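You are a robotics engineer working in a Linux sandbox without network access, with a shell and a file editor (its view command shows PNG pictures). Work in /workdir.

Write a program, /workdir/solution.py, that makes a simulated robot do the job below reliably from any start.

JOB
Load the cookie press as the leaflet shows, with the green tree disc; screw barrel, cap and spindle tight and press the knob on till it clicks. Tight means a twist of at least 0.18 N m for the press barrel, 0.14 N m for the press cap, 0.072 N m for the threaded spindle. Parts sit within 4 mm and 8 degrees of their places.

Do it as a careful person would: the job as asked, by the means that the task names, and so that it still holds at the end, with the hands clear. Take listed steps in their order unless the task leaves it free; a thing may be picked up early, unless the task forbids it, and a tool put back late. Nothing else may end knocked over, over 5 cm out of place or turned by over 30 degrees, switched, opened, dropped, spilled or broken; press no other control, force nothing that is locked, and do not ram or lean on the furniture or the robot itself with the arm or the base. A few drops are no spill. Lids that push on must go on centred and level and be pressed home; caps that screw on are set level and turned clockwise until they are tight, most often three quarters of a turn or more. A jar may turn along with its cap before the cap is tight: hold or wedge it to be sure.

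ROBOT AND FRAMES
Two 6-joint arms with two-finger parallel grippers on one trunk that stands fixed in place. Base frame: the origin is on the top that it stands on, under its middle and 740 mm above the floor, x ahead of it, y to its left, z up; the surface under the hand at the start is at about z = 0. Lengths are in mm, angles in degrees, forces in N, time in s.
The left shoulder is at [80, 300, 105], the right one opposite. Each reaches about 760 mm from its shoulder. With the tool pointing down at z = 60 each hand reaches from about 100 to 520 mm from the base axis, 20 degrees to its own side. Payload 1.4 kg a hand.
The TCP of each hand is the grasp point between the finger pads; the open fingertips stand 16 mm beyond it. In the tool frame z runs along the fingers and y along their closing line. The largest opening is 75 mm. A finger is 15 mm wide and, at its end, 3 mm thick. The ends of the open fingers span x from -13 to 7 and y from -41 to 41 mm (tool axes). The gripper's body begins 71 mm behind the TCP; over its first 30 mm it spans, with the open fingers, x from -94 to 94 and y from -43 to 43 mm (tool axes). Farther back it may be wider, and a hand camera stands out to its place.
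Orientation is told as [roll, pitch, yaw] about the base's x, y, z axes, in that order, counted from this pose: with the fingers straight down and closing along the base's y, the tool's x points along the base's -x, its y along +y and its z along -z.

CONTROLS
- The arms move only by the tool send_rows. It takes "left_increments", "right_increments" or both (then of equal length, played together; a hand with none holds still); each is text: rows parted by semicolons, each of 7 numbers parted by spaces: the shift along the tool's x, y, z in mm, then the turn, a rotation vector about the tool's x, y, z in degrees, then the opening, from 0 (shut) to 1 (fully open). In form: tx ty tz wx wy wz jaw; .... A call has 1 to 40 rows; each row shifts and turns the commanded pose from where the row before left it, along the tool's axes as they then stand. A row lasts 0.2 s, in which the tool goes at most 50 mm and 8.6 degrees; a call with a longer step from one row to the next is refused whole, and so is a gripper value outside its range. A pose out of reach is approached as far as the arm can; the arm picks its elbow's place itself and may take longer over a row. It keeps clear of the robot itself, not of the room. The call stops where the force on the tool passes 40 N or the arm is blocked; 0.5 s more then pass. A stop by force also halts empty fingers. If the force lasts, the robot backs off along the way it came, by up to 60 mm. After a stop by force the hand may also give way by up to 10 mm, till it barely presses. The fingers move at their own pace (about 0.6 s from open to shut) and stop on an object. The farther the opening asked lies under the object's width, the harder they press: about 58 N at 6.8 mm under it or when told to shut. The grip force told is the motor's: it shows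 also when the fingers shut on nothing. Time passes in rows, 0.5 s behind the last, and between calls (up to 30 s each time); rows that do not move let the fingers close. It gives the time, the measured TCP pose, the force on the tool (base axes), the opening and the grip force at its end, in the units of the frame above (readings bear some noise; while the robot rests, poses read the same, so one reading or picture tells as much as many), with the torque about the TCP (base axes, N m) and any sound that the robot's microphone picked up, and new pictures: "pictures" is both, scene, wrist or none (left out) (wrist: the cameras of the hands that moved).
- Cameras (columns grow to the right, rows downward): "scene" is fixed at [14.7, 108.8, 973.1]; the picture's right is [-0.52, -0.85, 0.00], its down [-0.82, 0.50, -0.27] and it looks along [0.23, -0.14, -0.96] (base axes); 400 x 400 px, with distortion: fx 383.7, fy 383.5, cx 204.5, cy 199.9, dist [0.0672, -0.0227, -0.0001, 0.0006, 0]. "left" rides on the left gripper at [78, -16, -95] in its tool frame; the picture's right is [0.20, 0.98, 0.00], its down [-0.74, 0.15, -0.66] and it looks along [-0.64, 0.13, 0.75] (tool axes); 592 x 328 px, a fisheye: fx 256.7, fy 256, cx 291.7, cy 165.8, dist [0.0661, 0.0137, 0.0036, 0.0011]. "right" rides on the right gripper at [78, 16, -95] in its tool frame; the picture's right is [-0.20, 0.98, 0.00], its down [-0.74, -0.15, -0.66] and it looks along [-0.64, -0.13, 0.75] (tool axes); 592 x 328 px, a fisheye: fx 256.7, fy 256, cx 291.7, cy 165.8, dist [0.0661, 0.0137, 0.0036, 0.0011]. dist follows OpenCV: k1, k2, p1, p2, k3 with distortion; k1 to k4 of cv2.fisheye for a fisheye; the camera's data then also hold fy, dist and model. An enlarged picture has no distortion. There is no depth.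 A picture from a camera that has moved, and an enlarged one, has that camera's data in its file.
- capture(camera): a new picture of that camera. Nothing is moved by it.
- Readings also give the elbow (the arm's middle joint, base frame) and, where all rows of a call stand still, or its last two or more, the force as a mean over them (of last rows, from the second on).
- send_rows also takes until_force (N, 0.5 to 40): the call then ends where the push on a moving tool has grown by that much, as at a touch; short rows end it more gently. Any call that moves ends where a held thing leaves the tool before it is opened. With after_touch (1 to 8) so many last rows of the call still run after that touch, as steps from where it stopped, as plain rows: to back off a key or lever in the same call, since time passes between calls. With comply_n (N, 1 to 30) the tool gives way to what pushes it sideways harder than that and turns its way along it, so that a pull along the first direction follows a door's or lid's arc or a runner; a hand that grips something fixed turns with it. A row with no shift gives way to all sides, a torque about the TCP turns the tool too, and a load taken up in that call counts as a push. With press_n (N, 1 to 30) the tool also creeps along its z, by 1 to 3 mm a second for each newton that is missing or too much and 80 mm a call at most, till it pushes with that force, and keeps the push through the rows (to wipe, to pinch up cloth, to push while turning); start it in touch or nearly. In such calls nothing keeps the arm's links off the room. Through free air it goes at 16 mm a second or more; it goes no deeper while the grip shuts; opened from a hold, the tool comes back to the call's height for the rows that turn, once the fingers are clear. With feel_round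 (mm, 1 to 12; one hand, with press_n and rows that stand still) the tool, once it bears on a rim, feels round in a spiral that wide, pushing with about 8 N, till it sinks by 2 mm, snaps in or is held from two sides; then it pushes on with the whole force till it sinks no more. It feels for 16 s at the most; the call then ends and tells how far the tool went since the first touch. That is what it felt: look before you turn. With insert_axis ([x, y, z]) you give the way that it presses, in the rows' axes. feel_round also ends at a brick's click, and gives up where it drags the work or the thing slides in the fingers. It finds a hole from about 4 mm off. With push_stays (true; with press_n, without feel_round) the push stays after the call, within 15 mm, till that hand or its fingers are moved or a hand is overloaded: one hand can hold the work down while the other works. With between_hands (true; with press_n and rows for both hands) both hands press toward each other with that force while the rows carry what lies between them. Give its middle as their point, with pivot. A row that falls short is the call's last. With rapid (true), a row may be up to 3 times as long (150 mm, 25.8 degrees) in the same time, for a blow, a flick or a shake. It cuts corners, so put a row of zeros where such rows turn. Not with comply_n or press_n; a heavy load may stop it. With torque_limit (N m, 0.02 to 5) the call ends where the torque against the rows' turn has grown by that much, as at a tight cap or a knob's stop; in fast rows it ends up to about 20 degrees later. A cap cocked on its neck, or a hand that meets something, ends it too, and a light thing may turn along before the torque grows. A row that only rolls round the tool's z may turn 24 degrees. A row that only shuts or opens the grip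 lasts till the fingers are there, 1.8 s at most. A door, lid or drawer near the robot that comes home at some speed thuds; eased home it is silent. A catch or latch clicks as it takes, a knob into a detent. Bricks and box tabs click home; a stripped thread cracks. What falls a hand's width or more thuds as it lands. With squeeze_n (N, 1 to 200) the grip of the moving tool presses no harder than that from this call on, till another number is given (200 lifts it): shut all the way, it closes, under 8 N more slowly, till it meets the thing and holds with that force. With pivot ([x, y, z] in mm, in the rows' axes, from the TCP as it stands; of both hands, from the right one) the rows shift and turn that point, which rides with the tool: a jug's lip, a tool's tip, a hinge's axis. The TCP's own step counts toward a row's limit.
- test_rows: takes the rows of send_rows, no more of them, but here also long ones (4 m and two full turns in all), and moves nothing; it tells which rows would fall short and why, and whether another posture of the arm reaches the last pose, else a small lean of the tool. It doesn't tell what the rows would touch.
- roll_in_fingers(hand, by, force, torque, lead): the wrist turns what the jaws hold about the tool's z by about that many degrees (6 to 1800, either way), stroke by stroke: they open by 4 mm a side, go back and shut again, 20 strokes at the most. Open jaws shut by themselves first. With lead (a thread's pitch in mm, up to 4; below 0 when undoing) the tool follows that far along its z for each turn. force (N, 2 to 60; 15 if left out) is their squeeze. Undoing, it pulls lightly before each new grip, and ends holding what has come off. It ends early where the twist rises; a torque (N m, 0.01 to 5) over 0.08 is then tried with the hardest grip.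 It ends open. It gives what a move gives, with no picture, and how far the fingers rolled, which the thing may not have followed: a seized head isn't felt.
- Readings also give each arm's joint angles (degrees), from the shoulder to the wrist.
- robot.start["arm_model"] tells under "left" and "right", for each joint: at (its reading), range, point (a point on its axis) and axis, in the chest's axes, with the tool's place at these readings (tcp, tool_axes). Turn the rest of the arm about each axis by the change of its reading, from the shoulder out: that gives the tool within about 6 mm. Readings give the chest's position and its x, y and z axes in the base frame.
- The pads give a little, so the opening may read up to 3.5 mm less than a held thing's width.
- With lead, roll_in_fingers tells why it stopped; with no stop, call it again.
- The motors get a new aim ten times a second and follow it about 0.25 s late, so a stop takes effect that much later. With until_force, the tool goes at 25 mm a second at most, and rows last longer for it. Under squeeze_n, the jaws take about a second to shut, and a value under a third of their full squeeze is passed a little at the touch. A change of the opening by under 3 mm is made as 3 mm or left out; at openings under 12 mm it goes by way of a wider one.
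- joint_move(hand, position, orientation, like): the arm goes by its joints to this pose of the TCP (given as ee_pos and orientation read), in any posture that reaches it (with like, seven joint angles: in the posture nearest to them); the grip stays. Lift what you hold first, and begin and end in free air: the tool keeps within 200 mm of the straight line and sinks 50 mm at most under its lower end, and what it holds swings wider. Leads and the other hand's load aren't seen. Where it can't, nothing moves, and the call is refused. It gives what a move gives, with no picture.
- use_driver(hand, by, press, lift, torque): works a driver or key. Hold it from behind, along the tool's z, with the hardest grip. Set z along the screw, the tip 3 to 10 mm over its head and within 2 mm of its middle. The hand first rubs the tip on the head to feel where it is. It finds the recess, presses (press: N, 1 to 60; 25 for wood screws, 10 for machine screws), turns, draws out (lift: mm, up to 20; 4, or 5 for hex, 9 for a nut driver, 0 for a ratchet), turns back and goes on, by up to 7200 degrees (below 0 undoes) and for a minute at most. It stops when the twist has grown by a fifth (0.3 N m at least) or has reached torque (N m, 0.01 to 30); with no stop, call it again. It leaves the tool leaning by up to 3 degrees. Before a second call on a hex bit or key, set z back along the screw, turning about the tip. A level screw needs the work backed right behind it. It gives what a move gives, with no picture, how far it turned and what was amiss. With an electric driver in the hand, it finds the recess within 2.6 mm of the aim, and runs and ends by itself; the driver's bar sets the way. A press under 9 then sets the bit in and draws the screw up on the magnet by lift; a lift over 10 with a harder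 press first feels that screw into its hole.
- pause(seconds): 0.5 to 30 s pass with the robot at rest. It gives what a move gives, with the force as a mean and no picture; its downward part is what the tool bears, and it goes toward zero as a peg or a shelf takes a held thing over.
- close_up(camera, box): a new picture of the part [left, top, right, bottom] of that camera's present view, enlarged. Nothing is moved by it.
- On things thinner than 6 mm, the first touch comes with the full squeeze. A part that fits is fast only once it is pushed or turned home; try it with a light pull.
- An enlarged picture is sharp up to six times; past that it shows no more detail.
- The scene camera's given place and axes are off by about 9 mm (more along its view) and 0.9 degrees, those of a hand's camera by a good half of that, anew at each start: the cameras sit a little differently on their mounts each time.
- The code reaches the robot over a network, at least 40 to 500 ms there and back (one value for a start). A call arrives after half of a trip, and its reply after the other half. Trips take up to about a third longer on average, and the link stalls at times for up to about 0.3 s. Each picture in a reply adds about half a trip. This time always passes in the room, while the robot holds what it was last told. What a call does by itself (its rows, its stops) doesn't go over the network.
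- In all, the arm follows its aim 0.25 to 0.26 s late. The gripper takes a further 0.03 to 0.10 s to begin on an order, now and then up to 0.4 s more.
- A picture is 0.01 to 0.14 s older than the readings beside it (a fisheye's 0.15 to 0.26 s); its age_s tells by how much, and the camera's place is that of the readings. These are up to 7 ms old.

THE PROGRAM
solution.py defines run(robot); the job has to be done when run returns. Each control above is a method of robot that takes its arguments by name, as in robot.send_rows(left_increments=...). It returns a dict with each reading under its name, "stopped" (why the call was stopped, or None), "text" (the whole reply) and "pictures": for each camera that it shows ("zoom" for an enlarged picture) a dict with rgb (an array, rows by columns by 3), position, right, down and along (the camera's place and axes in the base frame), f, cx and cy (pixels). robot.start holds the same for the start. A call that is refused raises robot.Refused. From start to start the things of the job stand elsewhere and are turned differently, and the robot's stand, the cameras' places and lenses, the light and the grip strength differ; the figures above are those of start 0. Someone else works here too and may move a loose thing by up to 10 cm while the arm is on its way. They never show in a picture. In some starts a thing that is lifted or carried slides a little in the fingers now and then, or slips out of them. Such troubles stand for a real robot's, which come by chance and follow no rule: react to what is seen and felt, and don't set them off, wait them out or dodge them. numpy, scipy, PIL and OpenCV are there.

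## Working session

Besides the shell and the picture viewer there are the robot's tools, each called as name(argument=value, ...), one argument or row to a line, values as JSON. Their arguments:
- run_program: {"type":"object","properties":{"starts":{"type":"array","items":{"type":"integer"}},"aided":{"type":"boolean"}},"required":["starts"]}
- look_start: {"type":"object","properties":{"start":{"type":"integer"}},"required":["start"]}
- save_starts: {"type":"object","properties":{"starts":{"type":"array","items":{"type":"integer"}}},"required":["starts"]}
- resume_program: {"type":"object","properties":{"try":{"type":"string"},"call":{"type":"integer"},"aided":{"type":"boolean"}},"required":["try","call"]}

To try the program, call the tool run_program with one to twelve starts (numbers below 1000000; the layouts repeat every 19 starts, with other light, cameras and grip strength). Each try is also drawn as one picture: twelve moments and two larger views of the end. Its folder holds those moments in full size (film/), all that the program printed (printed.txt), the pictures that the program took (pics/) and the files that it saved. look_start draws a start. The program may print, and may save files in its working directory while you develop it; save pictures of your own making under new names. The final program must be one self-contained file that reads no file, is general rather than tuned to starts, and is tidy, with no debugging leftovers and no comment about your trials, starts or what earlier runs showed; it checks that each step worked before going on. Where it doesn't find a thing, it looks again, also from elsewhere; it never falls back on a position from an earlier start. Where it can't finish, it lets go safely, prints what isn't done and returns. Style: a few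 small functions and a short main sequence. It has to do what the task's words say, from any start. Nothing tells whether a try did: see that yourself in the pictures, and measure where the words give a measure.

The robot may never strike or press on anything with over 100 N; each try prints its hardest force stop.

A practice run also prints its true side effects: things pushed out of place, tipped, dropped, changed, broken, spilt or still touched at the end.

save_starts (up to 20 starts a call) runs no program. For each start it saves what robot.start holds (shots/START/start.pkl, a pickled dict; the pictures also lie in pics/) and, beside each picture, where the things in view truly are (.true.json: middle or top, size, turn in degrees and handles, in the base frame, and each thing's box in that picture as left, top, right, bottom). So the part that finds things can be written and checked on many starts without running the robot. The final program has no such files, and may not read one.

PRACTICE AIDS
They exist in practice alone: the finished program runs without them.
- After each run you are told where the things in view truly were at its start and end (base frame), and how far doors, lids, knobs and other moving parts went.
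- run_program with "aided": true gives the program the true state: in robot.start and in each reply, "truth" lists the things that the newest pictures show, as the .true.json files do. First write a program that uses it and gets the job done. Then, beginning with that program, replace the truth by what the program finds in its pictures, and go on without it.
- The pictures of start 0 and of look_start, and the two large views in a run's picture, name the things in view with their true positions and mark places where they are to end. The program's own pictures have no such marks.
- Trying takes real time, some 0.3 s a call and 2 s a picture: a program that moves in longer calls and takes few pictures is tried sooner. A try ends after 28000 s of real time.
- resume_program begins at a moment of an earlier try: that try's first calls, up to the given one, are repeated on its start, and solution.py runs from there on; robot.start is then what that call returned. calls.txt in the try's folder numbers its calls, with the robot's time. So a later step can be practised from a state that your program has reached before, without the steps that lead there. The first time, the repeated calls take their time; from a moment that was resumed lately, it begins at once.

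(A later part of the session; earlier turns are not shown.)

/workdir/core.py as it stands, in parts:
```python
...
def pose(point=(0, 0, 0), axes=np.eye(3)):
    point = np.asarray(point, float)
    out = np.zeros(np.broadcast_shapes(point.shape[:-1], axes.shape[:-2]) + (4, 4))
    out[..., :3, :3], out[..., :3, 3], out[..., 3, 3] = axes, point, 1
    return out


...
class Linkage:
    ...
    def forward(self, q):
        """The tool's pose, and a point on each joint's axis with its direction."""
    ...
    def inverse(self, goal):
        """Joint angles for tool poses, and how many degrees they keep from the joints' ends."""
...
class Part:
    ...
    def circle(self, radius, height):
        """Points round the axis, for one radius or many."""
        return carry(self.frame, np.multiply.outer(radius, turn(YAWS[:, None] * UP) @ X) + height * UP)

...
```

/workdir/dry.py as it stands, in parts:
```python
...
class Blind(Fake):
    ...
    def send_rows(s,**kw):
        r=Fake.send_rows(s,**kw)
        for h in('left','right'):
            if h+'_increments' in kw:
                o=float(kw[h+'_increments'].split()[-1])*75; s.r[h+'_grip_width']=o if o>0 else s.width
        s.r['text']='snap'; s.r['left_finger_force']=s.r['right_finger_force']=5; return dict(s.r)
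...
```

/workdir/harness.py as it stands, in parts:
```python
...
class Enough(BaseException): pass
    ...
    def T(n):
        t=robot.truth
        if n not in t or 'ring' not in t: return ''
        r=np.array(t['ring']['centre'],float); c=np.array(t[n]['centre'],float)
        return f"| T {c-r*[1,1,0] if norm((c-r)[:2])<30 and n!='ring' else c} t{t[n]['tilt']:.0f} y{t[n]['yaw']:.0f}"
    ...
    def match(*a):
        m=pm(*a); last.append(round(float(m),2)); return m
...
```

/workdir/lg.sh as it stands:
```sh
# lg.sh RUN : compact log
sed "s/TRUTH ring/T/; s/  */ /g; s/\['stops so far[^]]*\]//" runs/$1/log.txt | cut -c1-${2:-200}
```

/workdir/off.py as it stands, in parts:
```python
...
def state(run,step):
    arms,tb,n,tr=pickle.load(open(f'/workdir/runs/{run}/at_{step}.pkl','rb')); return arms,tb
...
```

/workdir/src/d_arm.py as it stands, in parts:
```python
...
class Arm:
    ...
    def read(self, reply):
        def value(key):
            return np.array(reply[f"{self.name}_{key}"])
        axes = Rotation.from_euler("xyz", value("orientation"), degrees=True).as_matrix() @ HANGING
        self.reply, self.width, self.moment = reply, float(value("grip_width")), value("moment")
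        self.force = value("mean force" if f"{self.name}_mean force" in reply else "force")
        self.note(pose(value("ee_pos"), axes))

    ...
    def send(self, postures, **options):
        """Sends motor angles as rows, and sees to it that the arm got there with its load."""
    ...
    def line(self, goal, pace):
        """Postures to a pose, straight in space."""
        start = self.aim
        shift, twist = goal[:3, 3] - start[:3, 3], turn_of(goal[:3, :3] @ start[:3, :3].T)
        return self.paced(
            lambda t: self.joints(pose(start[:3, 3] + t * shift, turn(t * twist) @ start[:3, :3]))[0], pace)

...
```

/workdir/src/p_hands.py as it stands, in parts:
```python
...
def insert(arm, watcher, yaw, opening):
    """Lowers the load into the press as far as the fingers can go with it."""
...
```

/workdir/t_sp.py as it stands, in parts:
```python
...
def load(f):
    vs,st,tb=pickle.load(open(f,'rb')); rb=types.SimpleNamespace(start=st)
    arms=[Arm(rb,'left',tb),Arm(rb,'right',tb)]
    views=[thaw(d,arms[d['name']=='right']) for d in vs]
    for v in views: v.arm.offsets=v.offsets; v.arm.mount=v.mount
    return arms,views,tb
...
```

```bash
cd /workdir; grep -c "out of reach" runs/0[23]*/log.txt | grep -v ":0"; cat > t_self.py <<'EOF'
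from harness import *
import pickle,re,glob
arms,tb=state('035_start71','barrel')
rows=[]
for f in sorted(glob.glob('runs/0[23]*/log.txt')):
    P=[];H=[];FM=[];N=[]
    for l in open(f):
        m=re.match(r' #(\d+) \S+ ([lr]) n\d+ +(\{.*\})? ?(\[.*?\]) (\[.*?\]) F (\[.*?\]) (\[.*?\])',l)
        if m:
            p,o,F,M=[np.array(eval(m[k])) for k in (4,5,6,7)]
            P.append(pose(p,Rotation.from_euler('xyz',o,degrees=True).as_matrix()@HANGING)); H.append(m[2]=='r'); FM.append(np.r_[F,M]); N.append(int(m[1]))
    if not P: continue
    P,H,FM,N=map(np.array,(P,H,FM,N))
    for h in (0,1):
        if not (H==h).any(): continue
        a=arms[h]; T=P[H==h]; q=a.links.inverse(T)[0]; _,Pt,A=a.links.forward(q)
        tau=np.einsum('njk,nk->nj',np.cross(A,T[:,None,:3,3]-Pt),FM[H==h,:3])/1000+np.einsum('njk,nk->nj',A,FM[H==h,3:])
        for n,qq,t in zip(N[H==h],q,tau): rows.append((f[5:-8],h,n,qq,t))
pickle.dump(rows,open('tmp/qtau.pkl','wb'))
EOF
OMP_NUM_THREADS=1 python t_self.py; python - <<'EOF'
import pickle,numpy as np,cv2
rows=pickle.load(open('/workdir/tmp/qtau.pkl','rb'))
im=np.full((2*190*2,250*4,3),255,np.uint8)
for r in sorted(rows,key=lambda r:abs(r[4][5])):
    f,h,n,q,t=r
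    big=abs(t[5])>0.55
    cv2.circle(im,(int((q[5]+125)*4),int(h*380+(185-q[4])*2)),3 if big else 1,(0,0,255) if big else (0,0,0),-1)
for v in range(-120,121,30):
    cv2.line(im,((v+125)*4,0),((v+125)*4,760),(200,200,200)); cv2.putText(im,str(v),((v+125)*4,12),0,0.4,(255,0,0))
for h in (0,1):
  for v in range(0,181,30):
    cv2.line(im,(0,h*380+(185-v)*2),(1000,h*380+(185-v)*2),(200,200,200)); cv2.putText(im,str(v),(0,h*380+(185-v)*2),0,0.4,(255,0,0))
cv2.imwrite('/workdir/tmp/m.png',im)
import collections
c=collections.defaultdict(list)
for f,h,n,q,t in rows:
    if abs(t[5])>0.55: c[f,h].append((n,round(q[4]),round(q[5]),round(t[5],1)))
for k,v in c.items(): print(k,len(v),v[:3])
EOF
```

```text
runs/023_start11/log.txt:10
runs/023_start2/log.txt:6
runs/024_start9/log.txt:2
runs/026_start11/log.txt:4
runs/026_start2/log.txt:4
runs/027_start1/log.txt:3
runs/027_start3/log.txt:2
runs/028_start27/log.txt:2
runs/028_start31/log.txt:1
runs/028_start32/log.txt:2
runs/029_start34/log.txt:2
runs/029_start37/log.txt:4
runs/035_start71/log.txt:50
('033_start47', 0) 1 [(np.int64(250), 75, -70, np.float64(0.6))]
('033_start51', 0) 2 [(np.int64(568), 69, -78, np.float64(-0.6)), (np.int64(569), 68, -78, np.float64(-0.6))]
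('035_start71', 0) 87 [(np.int64(95), 152, -106, np.float64(0.8)), (np.int64(96), 152, -106, np.float64(1.2)), (np.int64(100), 152, -106, np.float64(1.0))]
```

View /workdir/tmp/m.png

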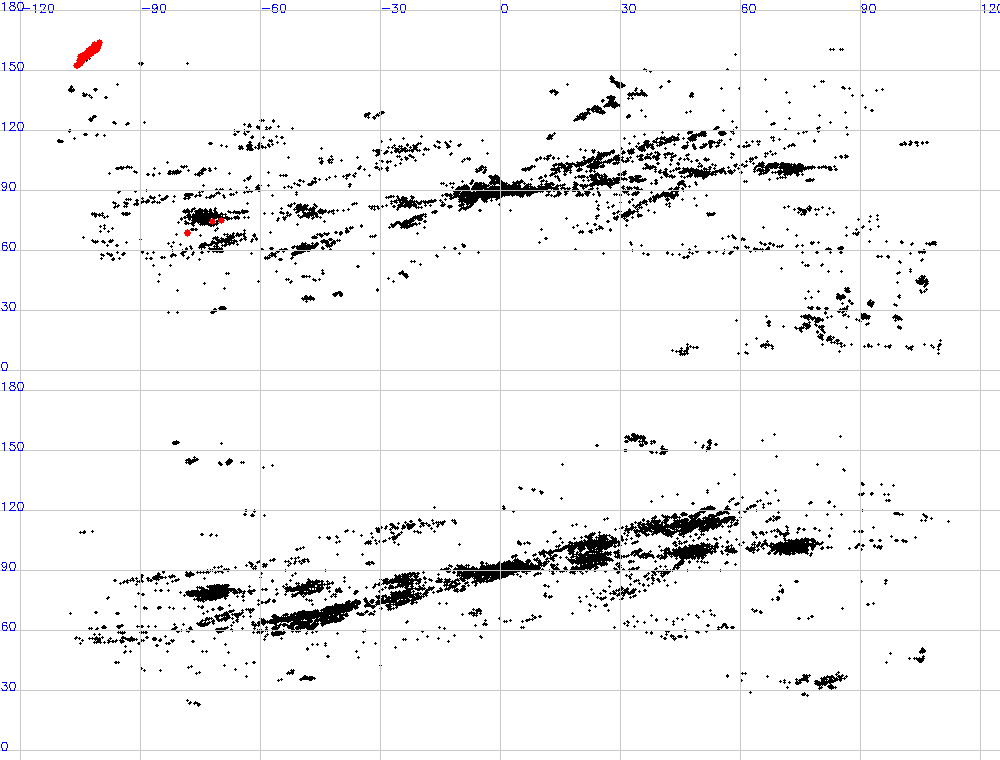

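```bash
cd /workdir; python - <<'EOF'
import cv2,numpy as np
ims=[cv2.imread(f'runs/035_start71/film/{n}.png') for n in ('06_328s','09_722s')]
print(ims[0].shape)
cv2.imwrite('tmp/m.png',np.hstack([cv2.resize(i[i.shape[0]//5:i.shape[0]*9//10,:i.shape[1]*7//10],None,fx=2.4,fy=2.4,interpolation=cv2.INTER_CUBIC) for i in ims]))
EOF
```

```text
(400, 640, 3)
```

View /workdir/tmp/m.png

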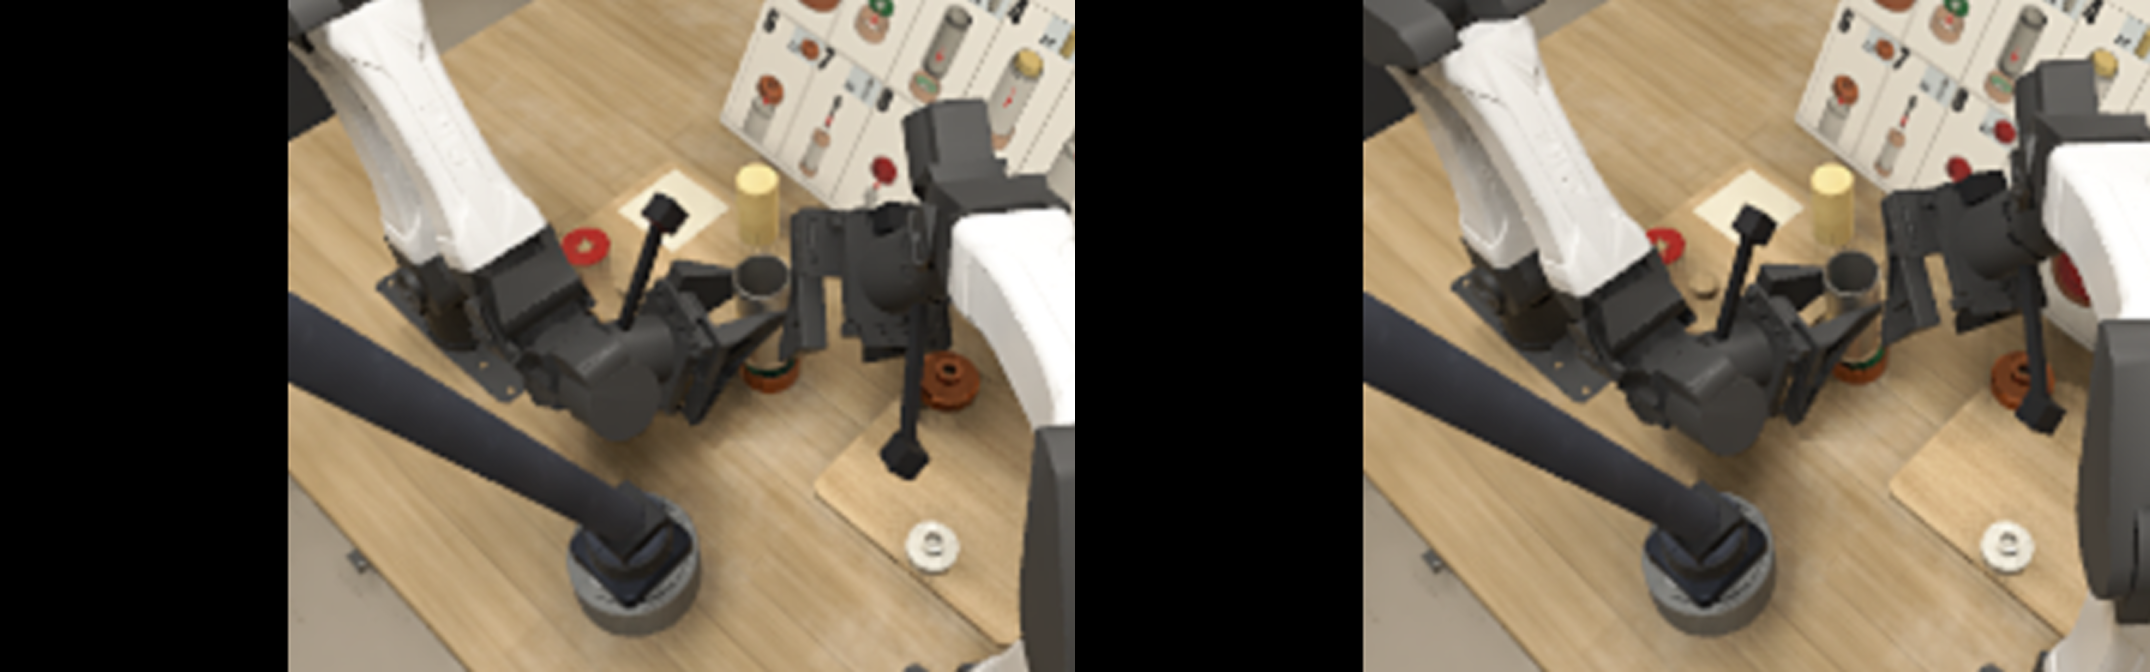

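```bash
cd /workdir; cat > solution.py <<'EOF'
import sys; sys.path.insert(0,'/workdir')
from harness import *
def run(robot):
    arms,tb=state('035_start71','barrel'); a=arms[0]; a.robot=robot; a.load=None; a.opening=0
    print(robot.start['text'][:1500])
    r=robot.send_rows(left_increments="0 0 0 0 0 0 0"); a.read(r)
    def show(tag):
        _,P,A=a.links.forward(a.q); tau=np.cross(A,a.reading[:3,3]-P)@a.force/1000+A@a.moment
        print(tag,a.reply['left_joint angles'],np.round(a.q,1),np.round(tau,2),a.reply['stopped'] or '')
    show('start')
    # forget the wound-up order
    a.order=a.reading; a.goal=a.q
    q0=a.q.copy()
    for d in ([0,0,0,0,0,0],[0,0,0,0,0,10],[0,0,0,0,0,-5],[0,0,0,0,-10,0],[0,0,0,0,-10,-8],[0,0,0,0,-25,-8]):
        q=q0+np.array(d)
        try: a.send(np.linspace(a.q,q,4)[1:].tolist()+[q,q]); show(str(d))
        except Exception as e: print(e)
EOF
```

```text
(no output)
```

resume_program(
  try="035_start71",
  call=94,
)

```text
start 71: the program ran to its end; ended at 297 s after 7 calls; force stops 0; side effects: press barrel is still touched; picture: runs/042_start71/film.png
truly, at the start (base frame, mm): press nose ring middle [214.0, 57.0, 11.0], turned -101.0 degrees; tree disc middle [185.0, 210.0, 23.0], turned -90.0 degrees; chilled dough log middle [319.0, 171.0, 47.0], turned -111.0 degrees; piston middle [168.0, -160.0, 19.0], turned -23.0 degrees; press barrel middle [249.0, 183.0, 32.0], turned -86.0 degrees; press cap middle [302.0, -74.0, 21.0], turned 6.0 degrees; threaded spindle middle [290.0, -200.0, 62.0], turned -90.0 degrees; press knob middle [333.0, -252.0, 17.0], turned 11.0 degrees; leaflet middle [489.0, 98.0, 133.0], turned -95.0 degrees; disc board middle [240.0, 210.0, 11.0], turned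 -90.0 degrees; star disc middle [185.0, 272.0, 23.0], turned -90.0 degrees; parts board middle [240.0, -150.0, 18.0], turned -90.0 degrees; cross disc middle [185.0, 148.0, 23.0], turned -90.0 degrees
truly, at the end (base frame, mm): press nose ring middle [207.0, 47.0, 11.0], turned -103.0 degrees; tree disc middle [207.0, 47.0, 12.0], turned -164.0 degrees; chilled dough log middle [319.0, 171.0, 47.0], turned -111.0 degrees; press barrel middle [198.0, 45.0, 75.0], turned 153.0 degrees; press cap middle [302.0, -74.0, 21.0], turned 6.0 degrees; threaded spindle middle [290.0, -200.0, 62.0], turned -90.0 degrees; disc board middle [240.0, 210.0, 11.0], turned -90.0 degrees; parts board middle [240.0, -150.0, 18.0], turned -90.0 degrees; star disc middle [185.0, 272.0, 23.0], turned -90.0 degrees; leaflet middle [489.0, 98.0, 133.0], turned -95.0 degrees
clock: 284.9
left_ee_pos: [197.6, 64.9, 124.8]
left_orientation: [28.0, 61.2, -169.7]
left_force: [-1.5, 1.6, 1.6]
left_mean force: [-2.55, 1.21, 1.1]
left_moment: [-0.23, 0.24, 0.11]
left_grip_width: 46.4
left_finger_force: 52.2
left_joint angles: [97.4, -17.8, 0.0, 153.5, 17.7, 151.6, -105.2]
left_elbow: [68.0, 360.0, 355.9]
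right_ee_pos: [203.0, -448.9, 283.4]
right_orientation: [3.5, -36.5, -53.2]
right_force: [0.6, 0.0, -0.8]
right_mean force: [0.34, 0.53, 0.01]
right_moment: [-0.05, -0.02, -0.02]
right_grip_width: 74.9
right_finger_force: 0.0
right_joint angles: [-47.2, -26.1, 0.0, 90.3, 79.2, 90.1, 4.9]
right_elbow: [-5.0, -229.2, 342.0]
left joints allow a turn about the tool's z of: [0.0, -240.0]
chest position: [-0.3, -0.1, 105.2]
chest axes: [[1.0, 0.0, 0.0], [0.0, 1.0, 0.0], [0.0, 0.0, 1.0]]
start [97.4, -17.8, 0.0, 153.5, 17.6, 151.7, -105.2] [  97.2  -17.8  153.6   17.3  151.7 -105.5] [ 0.09 -0.66 -0.41 -0.25  0.13  0.4 ] 
[0, 0, 0, 0, 0, 0] [97.4, -17.8, 0.0, 153.5, 17.6, 151.7, -105.2] [  97.3  -17.8  153.6   17.3  151.7 -105.4] [ 0.14 -0.65 -0.46 -0.25  0.14  0.36] 
[0, 0, 0, 0, 0, 10] [97.3, -17.6, 0.0, 153.4, 17.6, 151.9, -99.2] [ 97.2 -17.5 153.4  17.4 151.8 -99.3] [-0.68  0.23  0.94  0.38 -0.01  0.06] 
[0, 0, 0, 0, 0, -5] [97.5, -17.9, 0.0, 153.5, 17.5, 152.0, -105.4] [  97.4  -17.8  153.6   17.3  152.  -105.6] [ 2.01 -0.4  -1.29 -1.08 -0.96  0.7 ] 
[0, 0, 0, 0, -10, 0] [97.6, -17.9, 0.0, 153.4, 17.7, 145.0, -107.1] [  97.4  -17.9  153.5   17.4  145.  -107.3] [-0.32  0.27  0.71  0.1  -0.13  0.27] 
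[0, 0, 0, 0, -10, -8] [97.4, -17.9, 0.0, 153.5, 17.6, 145.1, -107.5] [  97.2  -17.9  153.5   17.4  144.9 -107.7] [ 0.94 -1.52 -1.55 -0.92  0.13  0.95] 
[0, 0, 0, 0, -25, -8] [97.6, -17.9, 0.0, 152.3, 16.4, 141.2, -109.0] [  97.4  -18.   152.4   16.1  141.1 -109.3] [-0.73 -3.26 -3.32 -1.15  2.21  0.71]
```

```bash
cd /workdir; cat > solution.py <<'EOF'
import sys; sys.path.insert(0,'/workdir')
from harness import *
def run(robot):
    arms,tb=state('035_start71','barrel'); a=arms[0]; a.robot=robot; a.load=None; a.opening=0
    r=robot.send_rows(left_increments="0 0 0 0 0 0 0"); a.read(r)
    def show(tag):
        _,P,A=a.links.forward(a.q); tau=np.cross(A,a.reading[:3,3]-P)@a.force/1000+A@a.moment
        print(a.reply['left_joint angles'][3:],np.round(tau[3:],2),[l[-20:] for l in a.reply['text'].split('\n') if 'allow' in l],a.reply['stopped'] or '')
    a.order=a.reading; a.goal=a.q
    def to(q):
        q=np.array(q,float)
        try: a.send(np.linspace(a.q,q,12)[1:].tolist()+[q,q]); show('')
        except Exception as e: print(e)
    to([97,-18,120,17,150,-90])
    to([40,-10,80,30,120,-90])
    for q5 in (90,120,150,60,30):
        for q6 in (-100,-116,0,100,116):
            to([20,0,70,40,q5,q6])
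EOF
```

```text
(no output)
```

resume_program(
  try="035_start71",
  call=94,
)

```text
start 71: the program ran to its end; ended at 417 s after 28 calls; force stops 0; side effects: press barrel is still touched; picture: runs/043_start71/film.png
truly, at the start (base frame, mm): press nose ring middle [214.0, 57.0, 11.0], turned -101.0 degrees; tree disc middle [185.0, 210.0, 23.0], turned -90.0 degrees; chilled dough log middle [319.0, 171.0, 47.0], turned -111.0 degrees; piston middle [168.0, -160.0, 19.0], turned -23.0 degrees; press barrel middle [249.0, 183.0, 32.0], turned -86.0 degrees; press cap middle [302.0, -74.0, 21.0], turned 6.0 degrees; threaded spindle middle [290.0, -200.0, 62.0], turned -90.0 degrees; press knob middle [333.0, -252.0, 17.0], turned 11.0 degrees; leaflet middle [489.0, 98.0, 133.0], turned -95.0 degrees; disc board middle [240.0, 210.0, 11.0], turned -90.0 degrees; star disc middle [185.0, 272.0, 23.0], turned -90.0 degrees; parts board middle [240.0, -150.0, 18.0], turned -90.0 degrees; cross disc middle [185.0, 148.0, 23.0], turned -90.0 degrees
truly, at the end (base frame, mm): press nose ring middle [214.0, 57.0, 11.0], turned -101.0 degrees; tree disc middle [213.0, 57.0, 11.0], turned -162.0 degrees; chilled dough log middle [319.0, 171.0, 47.0], turned -111.0 degrees; press barrel middle [344.0, -9.0, 454.0], turned 69.0 degrees; press cap middle [302.0, -74.0, 21.0], turned 6.0 degrees; threaded spindle middle [290.0, -200.0, 62.0], turned -90.0 degrees; press knob middle [333.0, -252.0, 17.0], turned 11.0 degrees; parts board middle [240.0, -150.0, 18.0], turned -90.0 degrees; leaflet middle [489.0, 98.0, 133.0], turned -95.0 degrees
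[119.9, 15.7, 151.8, -93.8] [0.55 0.13 0.07] ['z of: [20.0, -220.0]'] 
[78.2, 29.3, 125.1, -93.7] [1.3  0.41 0.29] ['z of: [20.0, -210.0]'] 
[65.4, 42.3, 94.5, -101.2] [1.73 0.05 0.41] [' z of: [10.0, -80.0]'] 
[65.3, 44.0, 94.3, -113.7] [-1.48 -0.37  0.14] ['s z of: [0.0, -70.0]'] 
[64.5, 44.6, 94.5, -2.4] [-0.97 -0.1  -0.04] [' of: [110.0, -120.0]'] 
[65.2, 44.1, 94.5, 97.8] [-0.33 -0.03 -0.  ] ['z of: [220.0, -10.0]'] 
[65.1, 44.3, 94.6, 113.6] [-1.58 -0.01  0.2 ] ["'s z of: [70.0, 0.0]"] 
[66.5, 42.1, 123.3, -101.4] [-1.29 -0.54 -0.35] ['z of: [10.0, -220.0]'] 
[65.8, 42.2, 124.2, -113.6] [-0.6  -0.27  0.37] ['s z of: [0.0, -80.0]'] 
[65.6, 42.4, 124.3, -2.5] [ 1.43  0.12 -0.08] [' of: [110.0, -120.0]'] 
[65.9, 42.5, 124.4, 97.1] [-1.09 -0.27  0.14] [' z of: [80.0, -20.0]'] 
[65.8, 42.6, 124.3, 113.5] [ 0.11 -0.16 -0.15] ["'s z of: [70.0, 0.0]"] 
[67.1, 39.5, 153.1, -102.7] [ 0.56 -0.02  0.28] ['z of: [10.0, -220.0]'] 
[64.2, 42.2, 154.5, -113.1] [0.38 0.34 0.97] ['s z of: [0.0, -90.0]'] 
[67.2, 38.6, 154.2, -4.3] [-0.47 -0.42  0.05] [' of: [110.0, -120.0]'] 
[67.5, 38.1, 154.4, 95.6] [ 0.81  0.17 -0.14] [' z of: [90.0, -20.0]'] 
[67.7, 37.9, 154.0, 111.3] [-0.46 -0.14  0.14] ["'s z of: [80.0, 0.0]"] 
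[65.1, 43.7, 64.8, -100.8] [ 1.6  -0.09  0.3 ] [' z of: [10.0, -70.0]'] 
[65.4, 44.6, 64.7, -113.7] [-1.46 -0.02  0.21] ['s z of: [0.0, -70.0]'] 
[64.3, 45.3, 64.4, -2.6] [ 1.91 -0.18  0.07] [' of: [110.0, -120.0]'] 
[65.0, 45.0, 64.7, 97.3] [0.09 0.   0.01] ['z of: [220.0, -20.0]'] 
[65.1, 44.9, 64.8, 113.3] [-0.31  0.17  0.1 ] ["'s z of: [70.0, 0.0]"] 
[63.8, 47.0, 34.8, -102.3] [0.08 0.04 0.11] [' z of: [10.0, -70.0]'] 
[65.5, 45.1, 35.1, -113.4] [-1.08  0.36  0.24] ['s z of: [0.0, -60.0]'] 
[63.8, 46.9, 34.9, -4.0] [ 1.11 -0.12  0.07] [' of: [110.0, -120.0]'] 
[64.0, 46.9, 35.0, 96.2] [-0.77  0.55  0.34] ['z of: [220.0, -20.0]'] 
[63.3, 47.6, 34.9, 112.0] [ 0.74 -0.08 -0.2 ] ["'s z of: [70.0, 0.0]"]
```

```bash
cd /workdir; sh lg.sh 035_start69 175 | sed -n '/BARREL/,$p' | grep -v "n26" | grep -v " register \|measure_load" | sed -n '12,125p'
```

```text
!! barrel: the barrel is not where it should be
>> withdraw 68 left
 #69 196.6 l n6 [195.2, 109.0, 71.1] [0.2, -29.1, -12.1] F [1.94, -2.38, 1.05] [0.08, 0.1, -0.07] w 75.0 0.1 
>> withdraw 69 right
>> search 69 barrel
 #70 200.8 l n18 [194.1, 445.2, 280.0] [-0.5, -34.6, 50.1] F [0.43, -0.18, -2.53] [0.1, -0.03, 0.08] w 75.0 0.0 
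 #71 203.8 l n12 [314.0, 322.2, 163.3] [-0.8, 0.8, 13.8] F [-4.47, -0.6, -3.41] [0.07, -0.04, -0.03] w 75.0 0.1 
 #73 208.9 l n22 [220.6, 324.7, 163.9] [11.6, -5.6, -95.0] F [0.61, 1.82, 2.49] [0.05, 0.05, 0.05] w 75.0 0.1 
 #75 213.0 l n17 [200.3, 294.9, 160.8] [-0.8, -2.2, -11.2] F [-3.03, 1.34, -3.9] [-0.06, -0.08, -0.07] w 75.0 0.0 
 #77 215.7 l n10 [231.2, 121.6, 161.3] [-0.4, 0.4, -26.5] F [-3.36, 3.11, -3.09] [-0.05, 0.05, -0.05] w 75.0 0.1 
 #79 219.9 l n17 [241.3, 48.4, 170.8] [24.1, -4.3, -108.7] F [1.88, -4.17, 2.19] [0.02, 0.11, 0.04] w 75.0 0.0 
 #81 223.8 l n16 [159.5, 67.8, 270.3] [0.1, -34.2, -36.8] F [0.99, -0.25, -2.93] [-0.07, 0.04, -0.14] w 75.0 0.0 
 #83 226.5 l n10 [191.8, 164.4, 187.7] [-36.3, -33.5, 9.1] F [-0.28, -0.34, 2.5] [0.03, 0.1, 0.09] w 75.0 0.0 
 #85 230.0 l n14 [260.0, 318.7, 267.6] [28.9, -31.6, -70.8] F [-0.08, -2.26, -3.88] [0.05, -0.07, 0.08] w 75.0 0.1 
 #87 234.9 l n21 [195.9, 447.0, 278.2] [-0.5, -34.1, 49.9] F [-0.56, -1.75, -4.89] [0.06, -0.08, -0.07] w 75.0 0.0 
 #88 237.9 r n12 [321.7, -314.4, 163.5] [2.0, -1.0, -15.5] F [-4.94, 0.62, -3.32] [-0.07, -0.05, 0.04] w 75.0 0.1 
 #90 243.1 r n22 [224.0, -318.5, 165.1] [-13.2, -7.1, 93.8] F [0.83, -0.66, 2.61] [-0.03, 0.11, -0.12] w 75.0 0.1 
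 #92 247.4 r n18 [205.6, -287.5, 160.8] [1.7, -4.3, 9.6] F [-2.8, -1.6, -3.65] [0.06, -0.08, 0.07] w 75.0 0.1 
 #94 250.1 r n10 [231.2, -111.5, 163.6] [1.9, -0.8, 24.9] F [-1.8, -1.56, -1.55] [0.04, 0.09, 0.05] w 75.0 0.0 
 #96 254.3 r n17 [236.5, -39.7, 170.8] [-24.0, -7.3, 107.4] F [2.01, 4.42, 2.87] [-0.04, 0.09, -0.04] w 75.0 0.0 
 #98 258.1 r n16 [154.1, -58.5, 274.3] [4.1, -35.1, 33.9] F [0.62, -0.81, -3.52] [0.08, 0.01, 0.07] w 75.0 0.0 
 #100 260.9 r n10 [191.5, -156.5, 193.2] [39.7, -32.6, -10.9] F [-0.25, -0.04, 2.11] [-0.09, 0.11, -0.08] w 75.0 0.0 
 #102 264.6 r n15 [264.3, -311.7, 272.2] [-29.9, -33.7, 70.8] F [-0.65, 1.06, -3.92] [-0.04, -0.04, -0.09] w 75.0 0.0 
 #104 269.3 r n20 [204.6, -444.8, 282.1] [3.0, -36.1, -52.3] F [-1.19, 0.67, -4.6] [-0.04, -0.06, 0.08] w 75.0 0.0 
<< find cross disc 0.15
<< find star disc 0.18
<< find knob 0.19
<< find cap 0.19
<< find dough 0.27
<< find barrel 0.28
<< find piston 0.21
<< find spindle 0.28
<< chart ring [222. -38. 12.] t0 disc [222. -38. 12.] t0 cross disc [188. 119. 22.] t2 star disc [200. 243. 22.] t1 knob [ 227. -242. 16.] t0 cap [ 341. -100. 14.] t8 dough [3
<< vantages right score -13.4
<< vantages right score 15.2
 #105 305.6 r n32 [199.6, 124.7, 75.1] [3.0, -28.3, -2.9] F [-1.92, -8.81, -2.23] [-0.01, 0.11, 0.08] w 75.0 0.0 
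 fit f106_022_barrel find_near [0.34, 0.37] at [323.8 117.2 31.9] moved [-2.3 -0.7 2.6] tilt 89.2 by 0.6 | T [272. 120. 32.] t90 y90
<< rim_edge 21.8 0.18
<< rim_edge 21 0.36
<< tell_ends axis [ 1. -0.01 -0.01] | T [272. 120. 32.] t90 y90
<< stance right score 8.6 pitch 70 aside False
<< stance right score 8.6 pitch 70 aside False
 #108 311.9 r n13 [305.5, 101.8, 86.1] [27.7, 19.8, 6.7] F [-9.17, -7.59, -2.4] [-0.07, -0.09, -0.03] w 75.0 0.1 
 fit f109_023_barrel find_near [0.33, 0.32] at [218.7 117.2 33.4] moved [-0.1 -1.3 0.1] tilt 90.8 by 0.1 | T [272. 120. 32.] t90 y90
 #110 314.0 r n4 [297.0, 108.9, 70.4] [27.6, 20.0, 6.8] F [9.52, 7.68, 0.4] [0.01, 0.05, 0.05] w 61.0 0.0 
 #112 321.6 r n6 [288.2, 121.6, 50.6] [27.9, 19.9, 7.2] F [0.06, -0.7, 2.63] [0.0, 0.04, 0.05] w 61.0 0.1 
 #113 323.8 r n7 {'squeeze_n': 200} [287.9, 121.3, 48.7] [27.9, 20.2, 7.0] F [1.05, 0.03, 2.79] [-0.14, -0.14, 0.03] w 46.1 49.5 
 #114 326.2 r n9 [287.5, 120.6, 99.4] [27.6, 20.1, 7.0] F [-3.31, -3.97, -1.17] [0.05, 0.01, 0.05] w 46.1 49.5 
<< take right w 46.1 | T [270. 123. 82.] t90 y91
>> put_in 115 barrel right
 #116 332.0 r n20 [209.2, -34.7, 115.7] [8.5, -70.1, 11.1] F [-0.74, 3.45, 0.07] [-0.04, 0.09, 0.08] w 46.1 50.0 
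<< astray [ 2. 25.7 0.8] | T [ 1. 2. 95.] t2 y122
<< vantages left score 11.5
 #117 338.8 l n22 [203.3, 65.1, 122.4] [-28.9, -26.2, -46.2] F [0.23, -0.25, 2.34] [0.1, 0.05, 0.08] w 75.0 0.1 
<< watcher left dist 250 slant 55 ease 23 side 0
 fit f118_025_ring find_press [0.3, 0.3] at [218. -38.9 1. ] moved [-4.1 -1.4 0.4] tilt 0.4 by 0.4 | T [220. -37. 11.] t0 y-99
 fit f119_029_ring find_press [0.33, 0.32] at [218.2 -39.2 0.9] moved [ 0.3 -0.2 0.2] tilt 0.4 by 0.4 | T [220. -37. 11.] t0 y-99
<< look (True, True) est [ 3.1 2.1 42.8] drift [-1.5 -2.5 -1.4] | T [ 1. 2. 95.] t2 y122
<< astray [ 3.7 15.8 0.6] | T [ 1. 2. 95.] t2 y122
 #120 343.6 r n6 [205.7, -37.3, 97.3] [8.6, -69.8, 10.8] F [0.64, -1.0, 1.91] [-0.08, 0.05, 0.11] w 46.1 50.2 
 fit f124_033_ring find_press [0.39, 0.39] at [218. -39.3 1.1] moved [-0.2 0. 0.4] tilt 0.8 by 0.8 | T [220. -37. 11.] t0 y-99
<< look (True, True) est [ 0.2 -1.3 26.5] drift [-2.4 -0.7 -0.7] | T [-1. -1. 80.] t2 y121
<< astray [ 1.3 -0.5 0.4] | T [-1. -1. 80.] t2 y121
 #125 359.2 r n3 [208.2, -38.7, 99.7] [10.1, -69.8, 8.8] F [-1.8, 3.39, -0.52] [-0.04, 0.0, -0.09] w 46.1 49.5 
 fit f129_037_ring find_press [0.39, 0.4] at [217.8 -39.3 1.2] moved [-0.3 0.1 0.5] tilt 0.7 by 0.7 | T [220. -37. 11.] t0 y-99
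<< look (True, True) est [-0.4 1.1 28.2] drift [-2.6 -1. -0.5] | T [-2. 1. 82.] t2 y122
<< astray [1.2 1.2 0.2] | T [-2. 1. 82.] t2 y122
 #130 374.1 r n3 [207.2, -37.2, 101.1] [12.3, -70.0, 6.8] F [-2.37, 5.18, 0.11] [-0.1, 0.09, 0.02] w 46.1 50.6 
 fit f134_041_ring find_press [0.39, 0.39] at [217.9 -39.1 1.1] moved [-0.1 0.1 0.2] tilt 0.7 by 0.7 | T [220. -37. 11.] t0 y-99
<< look (True, True) est [ 0.7 -0.9 26.4] drift [-2.9 -0. 0.2] | T [-1. -1. 80.] t2 y122
<< astray [ 1.1 -0.6 0.5] | T [-1. -1. 80.] t2 y122
 #135 389.5 r n3 [206.2, -36.2, 99.0] [11.3, -69.8, 7.8] F [1.93, -4.75, -2.64] [0.0, -0.06, -0.04] w 46.1 49.8 
 fit f139_045_ring find_press [0.4, 0.39] at [217.8 -39.4 1.3] moved [-0.2 -0.1 0.4] tilt 0.7 by 0.7 | T [220. -37. 11.] t0 y-99
<< look (True, True) est [-0.9 -1.1 26.3] drift [-3. -0.3 0.2] | T [-2. -1. 80.] t2 y122
<< astray [ 1.4 -0.7 0.7] | T [-2. -1. 80.] t2 y122
 #140 405.3 r n3 [206.7, -37.7, 99.5] [11.6, -70.2, 7.7] F [-1.46, 4.07, 0.38] [-0.05, 0.14, 0.04] w 46.1 49.8 
 fit f144_049_ring find_press [0.39, 0.39] at [217.7 -39.1 1.4] moved [-0.2 0.2 0.4] tilt 0.9 by 0.9 | T [220. -37. 11.] t0 y-99
<< look (True, True) est [ 1. -0.4 28. ] drift [-3. -0.9 -0.3] | T [-1. 0. 81.] t2 y122
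<< astray [1.1 1. 0.4] | T [-1. 0. 81.] t2 y122
<< astray [ 1.1 28. 0.4] | T [-1. 0. 81.] t2 y122
 #145 421.6 r n9 [210.3, -37.3, 92.7] [12.9, -71.8, 5.1] F [-1.71, -1.57, 7.23] [-0.19, 0.05, -0.01] w 46.1 50.0 
 fit f147_053_ring find_press [0.33, 0.34] at [215.9 -37.4 0.9] moved [-1.9 1.9 -0.2] tilt 1.4 by 1.4 | T [222. -36. 11.] t0 y-100
<< look (True, True) est [ 3.4 -2.1 19.5] drift [-7.1 -0.2 -0.7] | T [ 1. -1. 74.] t3 y120
<< astray [3.9 2.1 0.6] | T [ 1. -1. 74.] t3 y120
 #148 426.2 r n6 [208.6, -37.7, 101.6] [11.0, -71.0, 7.7] F [1.32, -0.29, -4.94] [0.06, -0.09, -0.08] w 46.1 49.8 
 fit f150_057_ring find_press [0.36, 0.36] at [214.8 -37.3 2.2] moved [-1.4 0.3 1.2] tilt 1.4 by 1.4 | T [222. -36. 11.] t0 y-100
<< look (True, True) est [ 0.9 -3.5 27.3] drift [-8. -0.3 -0.1] | T [-1. -2. 82.] t3 y121
<< astray [3.6 5.3 2. ] | T [-1. -2. 82.] t3 y121
 fit f152_061_ring find_press [0.36, 0.36] at [213.3 -37.4 2.7] moved [-1.7 -0.3 1.4] tilt 1.6 by 1.6 | T [222. -36. 11.] t0 y-100
<< look (True, True) est [ 1.4 -3.5 27.4] drift [-8.8 -0.9 0.2] | T [-1. -2. 82.] t3 y121
<< astray [3.8 0.4 2.9] | T [-1. -2. 82.] t3 y121
 #153 431.9 r n3 [203.7, -34.9, 99.5] [10.6, -73.8, 8.9] F [-0.3, -0.58, 2.52] [-0.05, 0.09, 0.07] w 46.1 49.7 
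 fit f157_065_ring find_press [0.38, 0.4] at [212.7 -37.5 1.9] moved [-0.7 -0.3 0.4] tilt 2.3 by 2.3 | T [222. -36. 11.] t0 y-100
<< look (True, True) est [-0.5 -0.2 27.6] drift [-9.4 -0.9 -0.2] | T [-5. 1. 82.] t6 y121
<< astray [0.6 0.6 0.6] | T [-5. 1. 82.] t6 y121
<< astray [ 0.6 27.6 0.6] | T [-5. 1. 82.] t6 y121
 #158 448.2 r n9 [204.8, -34.7, 89.6] [10.8, -74.2, 8.0] F [-2.27, -1.03, 4.19] [-0.14, 0.1, 0.02] w 46.1 50.0 
 fit f160_069_ring find_press [0.28, 0.29] at [213.9 -40.4 1.6] moved [ 0.4 -3. 0. ] tilt 0.7 by 0.7 | T [222. -34. 11.] t0 y-100
<< look (True, True) est [-0.6 2.5 15.8] drift [-9.6 -5. -1.2] | T [-5. 0. 71.] t6 y121
<< astray [ 2.6 -1.6 0.5] | T [-5. 0. 71.] t6 y121
 #161 452.4 r n6 [205.0, -34.3, 103.1] [12.2, -74.3, 6.8] F [1.04, 0.46, -5.14] [0.12, -0.02, -0.03] w 46.1 49.8 
 fit f163_073_ring find_press [0.35, 0.36] at [213.5 -39.1 3.3] moved [-0.5 1.2 1.6] tilt 0.8 by 0.8 | T [222. -34. 11.] t0 y-100
<< look (True, True) est [ 0.5 -0. 29.9] drift [-9.3 -6.1 -1.1] | T [-5. 0. 84.] t6 y121
<< astray [0.5 7.9 4.8] | T [-5. 0. 84.] t6 y121
 fit f165_077_ring find_press [0.35, 0.34] at [213.2 -39.3 3.5] moved [-0.3 -0.3 1.5] tilt 1.0 by 1.0 | T [222. -34. 11.] t0 y-100
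<< look (True, True) est [ 0.5 -0.1 30.2] drift [-9.7 -6.1 -0.8] | T [-5. 0. 84.] t6 y121
<< astray [0.5 3.2 4.9] | T [-5. 0. 84.] t6 y121
 #166 458.9 r n4 [210.2, -33.4, 102.7] [12.5, -69.5, 6.6] F [0.45, 1.15, -5.14] [0.07, -0.07, -0.06] w 46.1 49.7 
 fit f170_081_ring find_press [0.37, 0.37] at [213.5 -39.2 3.6] moved [ 0.2 -0.2 1.3] tilt 0.7 by 0.7 | T [222. -34. 11.] t0 y-100
<< look (True, True) est [-0.3 -0.8 25.2] drift [-9.8 -4.8 0.8] | T [-1. 0. 79.] t1 y122
<< astray [ 0.9 -1.8 0.3] | T [-1. 0. 79.] t1 y122
 #171 473.7 r n3 [211.2, -33.3, 101.2] [12.3, -69.5, 6.6] F [-0.28, -2.06, -2.06] [0.07, 0.02, 0.0] w 46.1 49.9 
 fit f175_085_ring find_press [0.34, 0.36] at [213.6 -39.6 3.7] moved [ 0.1 -0.3 1.2] tilt 1.4 by 1.4 | T [222. -34. 11.] t0 y-100
<< look (True, True) est [ 1.2 0.4 29.5] drift [-9.2 -5.7 0.5] | T [ 0. 0. 83.] t2 y121
```

```bash
cd /workdir; sh lg.sh 035_start69 175 | sed -n '/BARREL/,$p' | grep -v "n26" | grep -v " fit " | sed -n '/#171/,$p' | head -75
```

```text
 #171 473.7 r n3 [211.2, -33.3, 101.2] [12.3, -69.5, 6.6] F [-0.28, -2.06, -2.06] [0.07, 0.02, 0.0] w 46.1 49.9 
<< look (True, True) est [ 1.2 0.4 29.5] drift [-9.2 -5.7 0.5] | T [ 0. 0. 83.] t2 y121
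<< astray [1.2 2.5 0.5] | T [ 0. 0. 83.] t2 y121
 #176 489.1 r n3 [211.6, -34.7, 101.9] [11.9, -69.5, 7.3] F [-1.19, 2.85, -1.56] [0.11, -0.03, -0.11] w 46.1 49.9 
<< look (True, True) est [ 0.9 0.6 19.1] drift [-9.3 -5.5 0.8] | T [ 1. 0. 81.] t1 y121
<< astray [ 1.1 -7.9 0.4] | T [ 1. 0. 81.] t1 y121
 #181 504.6 r n4 [210.3, -33.6, 110.0] [13.0, -69.6, 6.4] F [2.4, -0.38, -4.42] [0.08, 0.07, 0.09] w 46.1 49.5 
<< look (True, True) est [ 2. -7. 30.] drift [-9.4 -7.4 -8.6] | T [ 0. -1. 89.] t2 y121
<< astray [7.3 3. 0.6] | T [ 0. -1. 89.] t2 y121
 #186 520.2 r n4 [208.4, -29.1, 105.6] [11.0, -70.3, 8.1] F [1.59, -5.32, -1.86] [-0.15, 0.07, 0.09] w 46.1 49.6 
<< look (True, True) est [ 1. -1.9 26.8] drift [-9.4 -6.3 -7.3] | T [-2. 5. 86.] t2 y122
<< astray [ 2.2 -0.2 0.4] | T [-2. 5. 86.] t2 y122
 #191 535.2 r n3 [206.4, -28.1, 105.2] [12.3, -70.7, 6.9] F [0.14, -0.8, 2.23] [-0.17, 0.09, 0.08] w 46.1 49.8 
<< look (True, True) est [ 0.4 1.5 28.6] drift [-10. -6. -5.8] | T [-3. 6. 87.] t2 y122
<< astray [1.5 1.6 1.8] | T [-3. 6. 87.] t2 y122
<< astray [ 1.5 28.6 1.8] | T [-3. 6. 87.] t2 y122
 #196 551.9 r n9 [208.5, -27.8, 94.6] [14.0, -71.2, 5.0] F [-1.54, -1.09, 4.54] [-0.14, 0.15, 0.04] w 46.1 49.9 
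<< look (True, True) est [ 0.9 3. 18.3] drift [-11.6 -3.7 -1.1] | T [-2. 7. 75.] t3 y121
<< astray [3.1 0.9 3.1] | T [-2. 7. 75.] t3 y121
 #199 555.9 r n6 [208.8, -28.0, 108.9] [14.2, -71.3, 4.8] F [0.66, -0.11, -4.91] [0.1, -0.03, -0.05] w 46.1 50.1 
<< look (True, True) est [-0.3 2.9 32.6] drift [-12.8 -0.8 1.5] | T [-2. 6. 89.] t3 y121
<< astray [ 2.9 10.6 5.6] | T [-2. 6. 89.] t3 y121
<< look (True, True) est [ 0.4 3.2 32.9] drift [-13.2 -2.4 1. ] | T [-2. 7. 89.] t3 y121
<< astray [3.2 5.9 5.4] | T [-2. 7. 89.] t3 y121
 #204 562.7 r n4 [202.3, -33.1, 101.7] [13.1, -76.7, 6.2] F [-0.73, -0.74, 2.35] [-0.03, 0.1, 0.03] w 46.1 49.7 
<< look (True, True) est [ 1.2 2.1 30.3] drift [-12. -3.6 -2.1] | T [-6. 4. 86.] t8 y121
<< astray [2.4 3.3 0.5] | T [-6. 4. 86.] t8 y121
 #209 577.8 r n3 [202.6, -30.9, 104.2] [18.2, -76.3, 1.1] F [-0.36, 2.75, -1.96] [0.03, -0.05, -0.04] w 46.1 49.6 
<< look (True, True) est [-0.8 0.1 27. ] drift [-12.4 -5.6 -3.2] | T [-7. 3. 83.] t8 y122
<< astray [ 0.8 -0. 0.7] | T [-7. 3. 83.] t8 y122
 #214 593.5 r n3 [201.4, -32.3, 99.8] [15.1, -76.5, 4.6] F [-0.86, -0.69, 2.7] [-0.05, 0.09, 0.08] w 46.1 49.7 
<< look (True, True) est [ 1.7 2.1 28.6] drift [-13.5 1.2 2.6] | T [-6. 4. 84.] t8 y122
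<< astray [2.7 1.6 0.2] | T [-6. 4. 84.] t8 y122
 #219 609.1 r n3 [201.0, -29.8, 101.7] [18.5, -76.5, 1.2] F [0.91, 0.22, 2.06] [0.01, 0.01, 0.05] w 46.1 49.6 
<< look (True, True) est [-1.2 -1.5 25.7] drift [-12. -5.9 -4.3] | T [-7. 2. 82.] t8 y122
<< astray [ 1.9 -1.3 1.2] | T [-7. 2. 82.] t8 y122
 #224 624.1 r n3 [202.2, -32.0, 100.2] [17.0, -77.4, 2.6] F [-1.32, 1.22, 1.57] [-0.06, 0.1, 0.07] w 46.1 49.7 
<< look (True, True) est [ 0.8 0.5 28.3] drift [-11.1 0.9 0.5] | T [-5. 3. 84.] t10 y121
<< astray [1. 1.3 1.7] | T [-5. 3. 84.] t10 y121
<< astray [ 1. 28.3 1.7] | T [-5. 3. 84.] t10 y121
 #229 640.8 r n9 [203.8, -31.5, 91.1] [22.1, -78.0, -3.2] F [-0.88, -1.96, 4.38] [-0.1, 0.07, 0.04] w 46.1 49.9 
<< look (True, True) est [ 3.3 2.5 19.3] drift [-10.9 -1.4 -0.8] | T [-5. 0. 73.] t10 y121
<< astray [4.2 1.9 3.2] | T [-5. 0. 73.] t10 y121
 #232 645.3 r n6 [203.7, -31.7, 103.7] [20.8, -77.9, -1.7] F [1.41, 0.74, -5.24] [0.06, -0.06, -0.07] w 46.1 49.7 
<< look (True, True) est [ 4.3 0.5 30.2] drift [-11.5 -1.9 -0. ] | T [-5. -1. 85.] t10 y121
<< astray [4.3 8.2 2.6] | T [-5. -1. 85.] t10 y121
 #235 653.0 l n22 [194.6, 445.7, 279.2] [-0.3, -34.5, 50.1] F [0.01, -0.37, -3.8] [0.02, -0.11, -0.11] w 75.0 0.1 
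!! barrel: the barrel doesn't go in
>> withdraw 235 left
>> withdraw 235 right
 #236 654.8 r n6 [204.1, -31.6, 104.3] [21.0, -77.9, -1.8] F [0.65, 1.3, -3.63] [0.08, -0.04, -0.05] w 46.1 49.5 
 #237 656.2 r n4 [203.2, -32.0, 113.3] [19.6, -77.9, -0.3] F [2.19, 0.11, -4.35] [0.04, 0.02, -0.02] w 46.1 49.4 
>> put_in 237 barrel right
 #238 659.2 r n8 [202.0, -29.9, 117.9] [15.7, -75.8, 4.1] F [1.33, -1.09, -2.52] [0.18, 0.05, 0.04] w 46.1 50.1 
<< astray [ 1.7 26.6 0.3] | T [-7. 2. 99.] t7 y122
<< vantages left score 11.2
 #239 666.4 l n24 [213.1, 69.3, 123.0] [-28.8, -26.8, -57.9] F [-0.13, 0.35, 2.52] [0.12, -0.01, 0.06] w 75.0 0.0 
<< watcher left dist 249 slant 56 ease 26 side 12
<< look (True, True) est [ 0. -0.1 43.5] drift [-13.1 0.4 2.6] | T [-8. 2. 99.] t7 y122
<< astray [ 0.1 16.5 1.7] | T [-8. 2. 99.] t7 y122
 #242 670.7 r n6 [200.8, -31.2, 100.2] [16.6, -77.3, 3.0] F [-0.64, -0.5, 2.68] [-0.02, 0.1, 0.05] w 46.1 49.3 
<< look (True, True) est [-1.4 -0.1 24.7] drift [-13.3 0.4 2.6] | T [-9. 0. 81.] t9 y122
<< astray [ 1.4 -2.3 0.1] | T [-9. 0. 81.] t9 y122
 #247 685.6 r n3 [201.3, -30.1, 102.1] [19.0, -77.4, 0.8] F [-0.04, -3.18, -1.73] [0.0, 0.0, -0.03] w 46.1 49.8 
<< look (True, True) est [-1.7 -1.7 26.9] drift [-11.9 2.5 2. ] | T [-8. 0. 82.] t9 y122
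<< astray [ 2.4 -0.1 0.4] | T [-8. 0. 82.] t9 y122
 #252 701.0 r n3 [203.7, -27.6, 101.8] [18.1, -76.9, 1.7] F [-0.65, -2.0, -1.67] [0.09, -0.02, -0.05] w 46.1 49.7 
<< look (True, True) est [ 1.2 0.4 26.3] drift [-11.5 1.3 2.6] | T [-6. 2. 82.] t9 y122
<< astray [ 1.3 -0.7 0.6] | T [-6. 2. 82.] t9 y122
 #257 716.4 r n3 [203.2, -29.2, 101.9] [19.4, -76.3, 0.4] F [0.96, 1.08, -5.55] [0.01, 0.0, -0.05] w 46.1 49.8 
<< look (True, True) est [-0.6 -1.5 27.2] drift [-10.5 0.7 0.4] | T [-6. 1. 83.] t8 y122
<< astray [1.6 0.2 0.2] | T [-6. 1. 83.] t8 y122
 #262 731.8 r n3 [205.8, -31.8, 101.2] [16.8, -76.3, 3.0] F [-2.27, 2.54, -0.99] [-0.05, 0.01, -0.1] w 46.1 49.3 
<< look (True, True) est [-1.4 8.8 26.5] drift [-9.5 -9. 1.9] | T [-5. 2. 82.] t8 y122
<< astray [ 8.9 -0.5 0.8] | T [-5. 2. 82.] t8 y122
```

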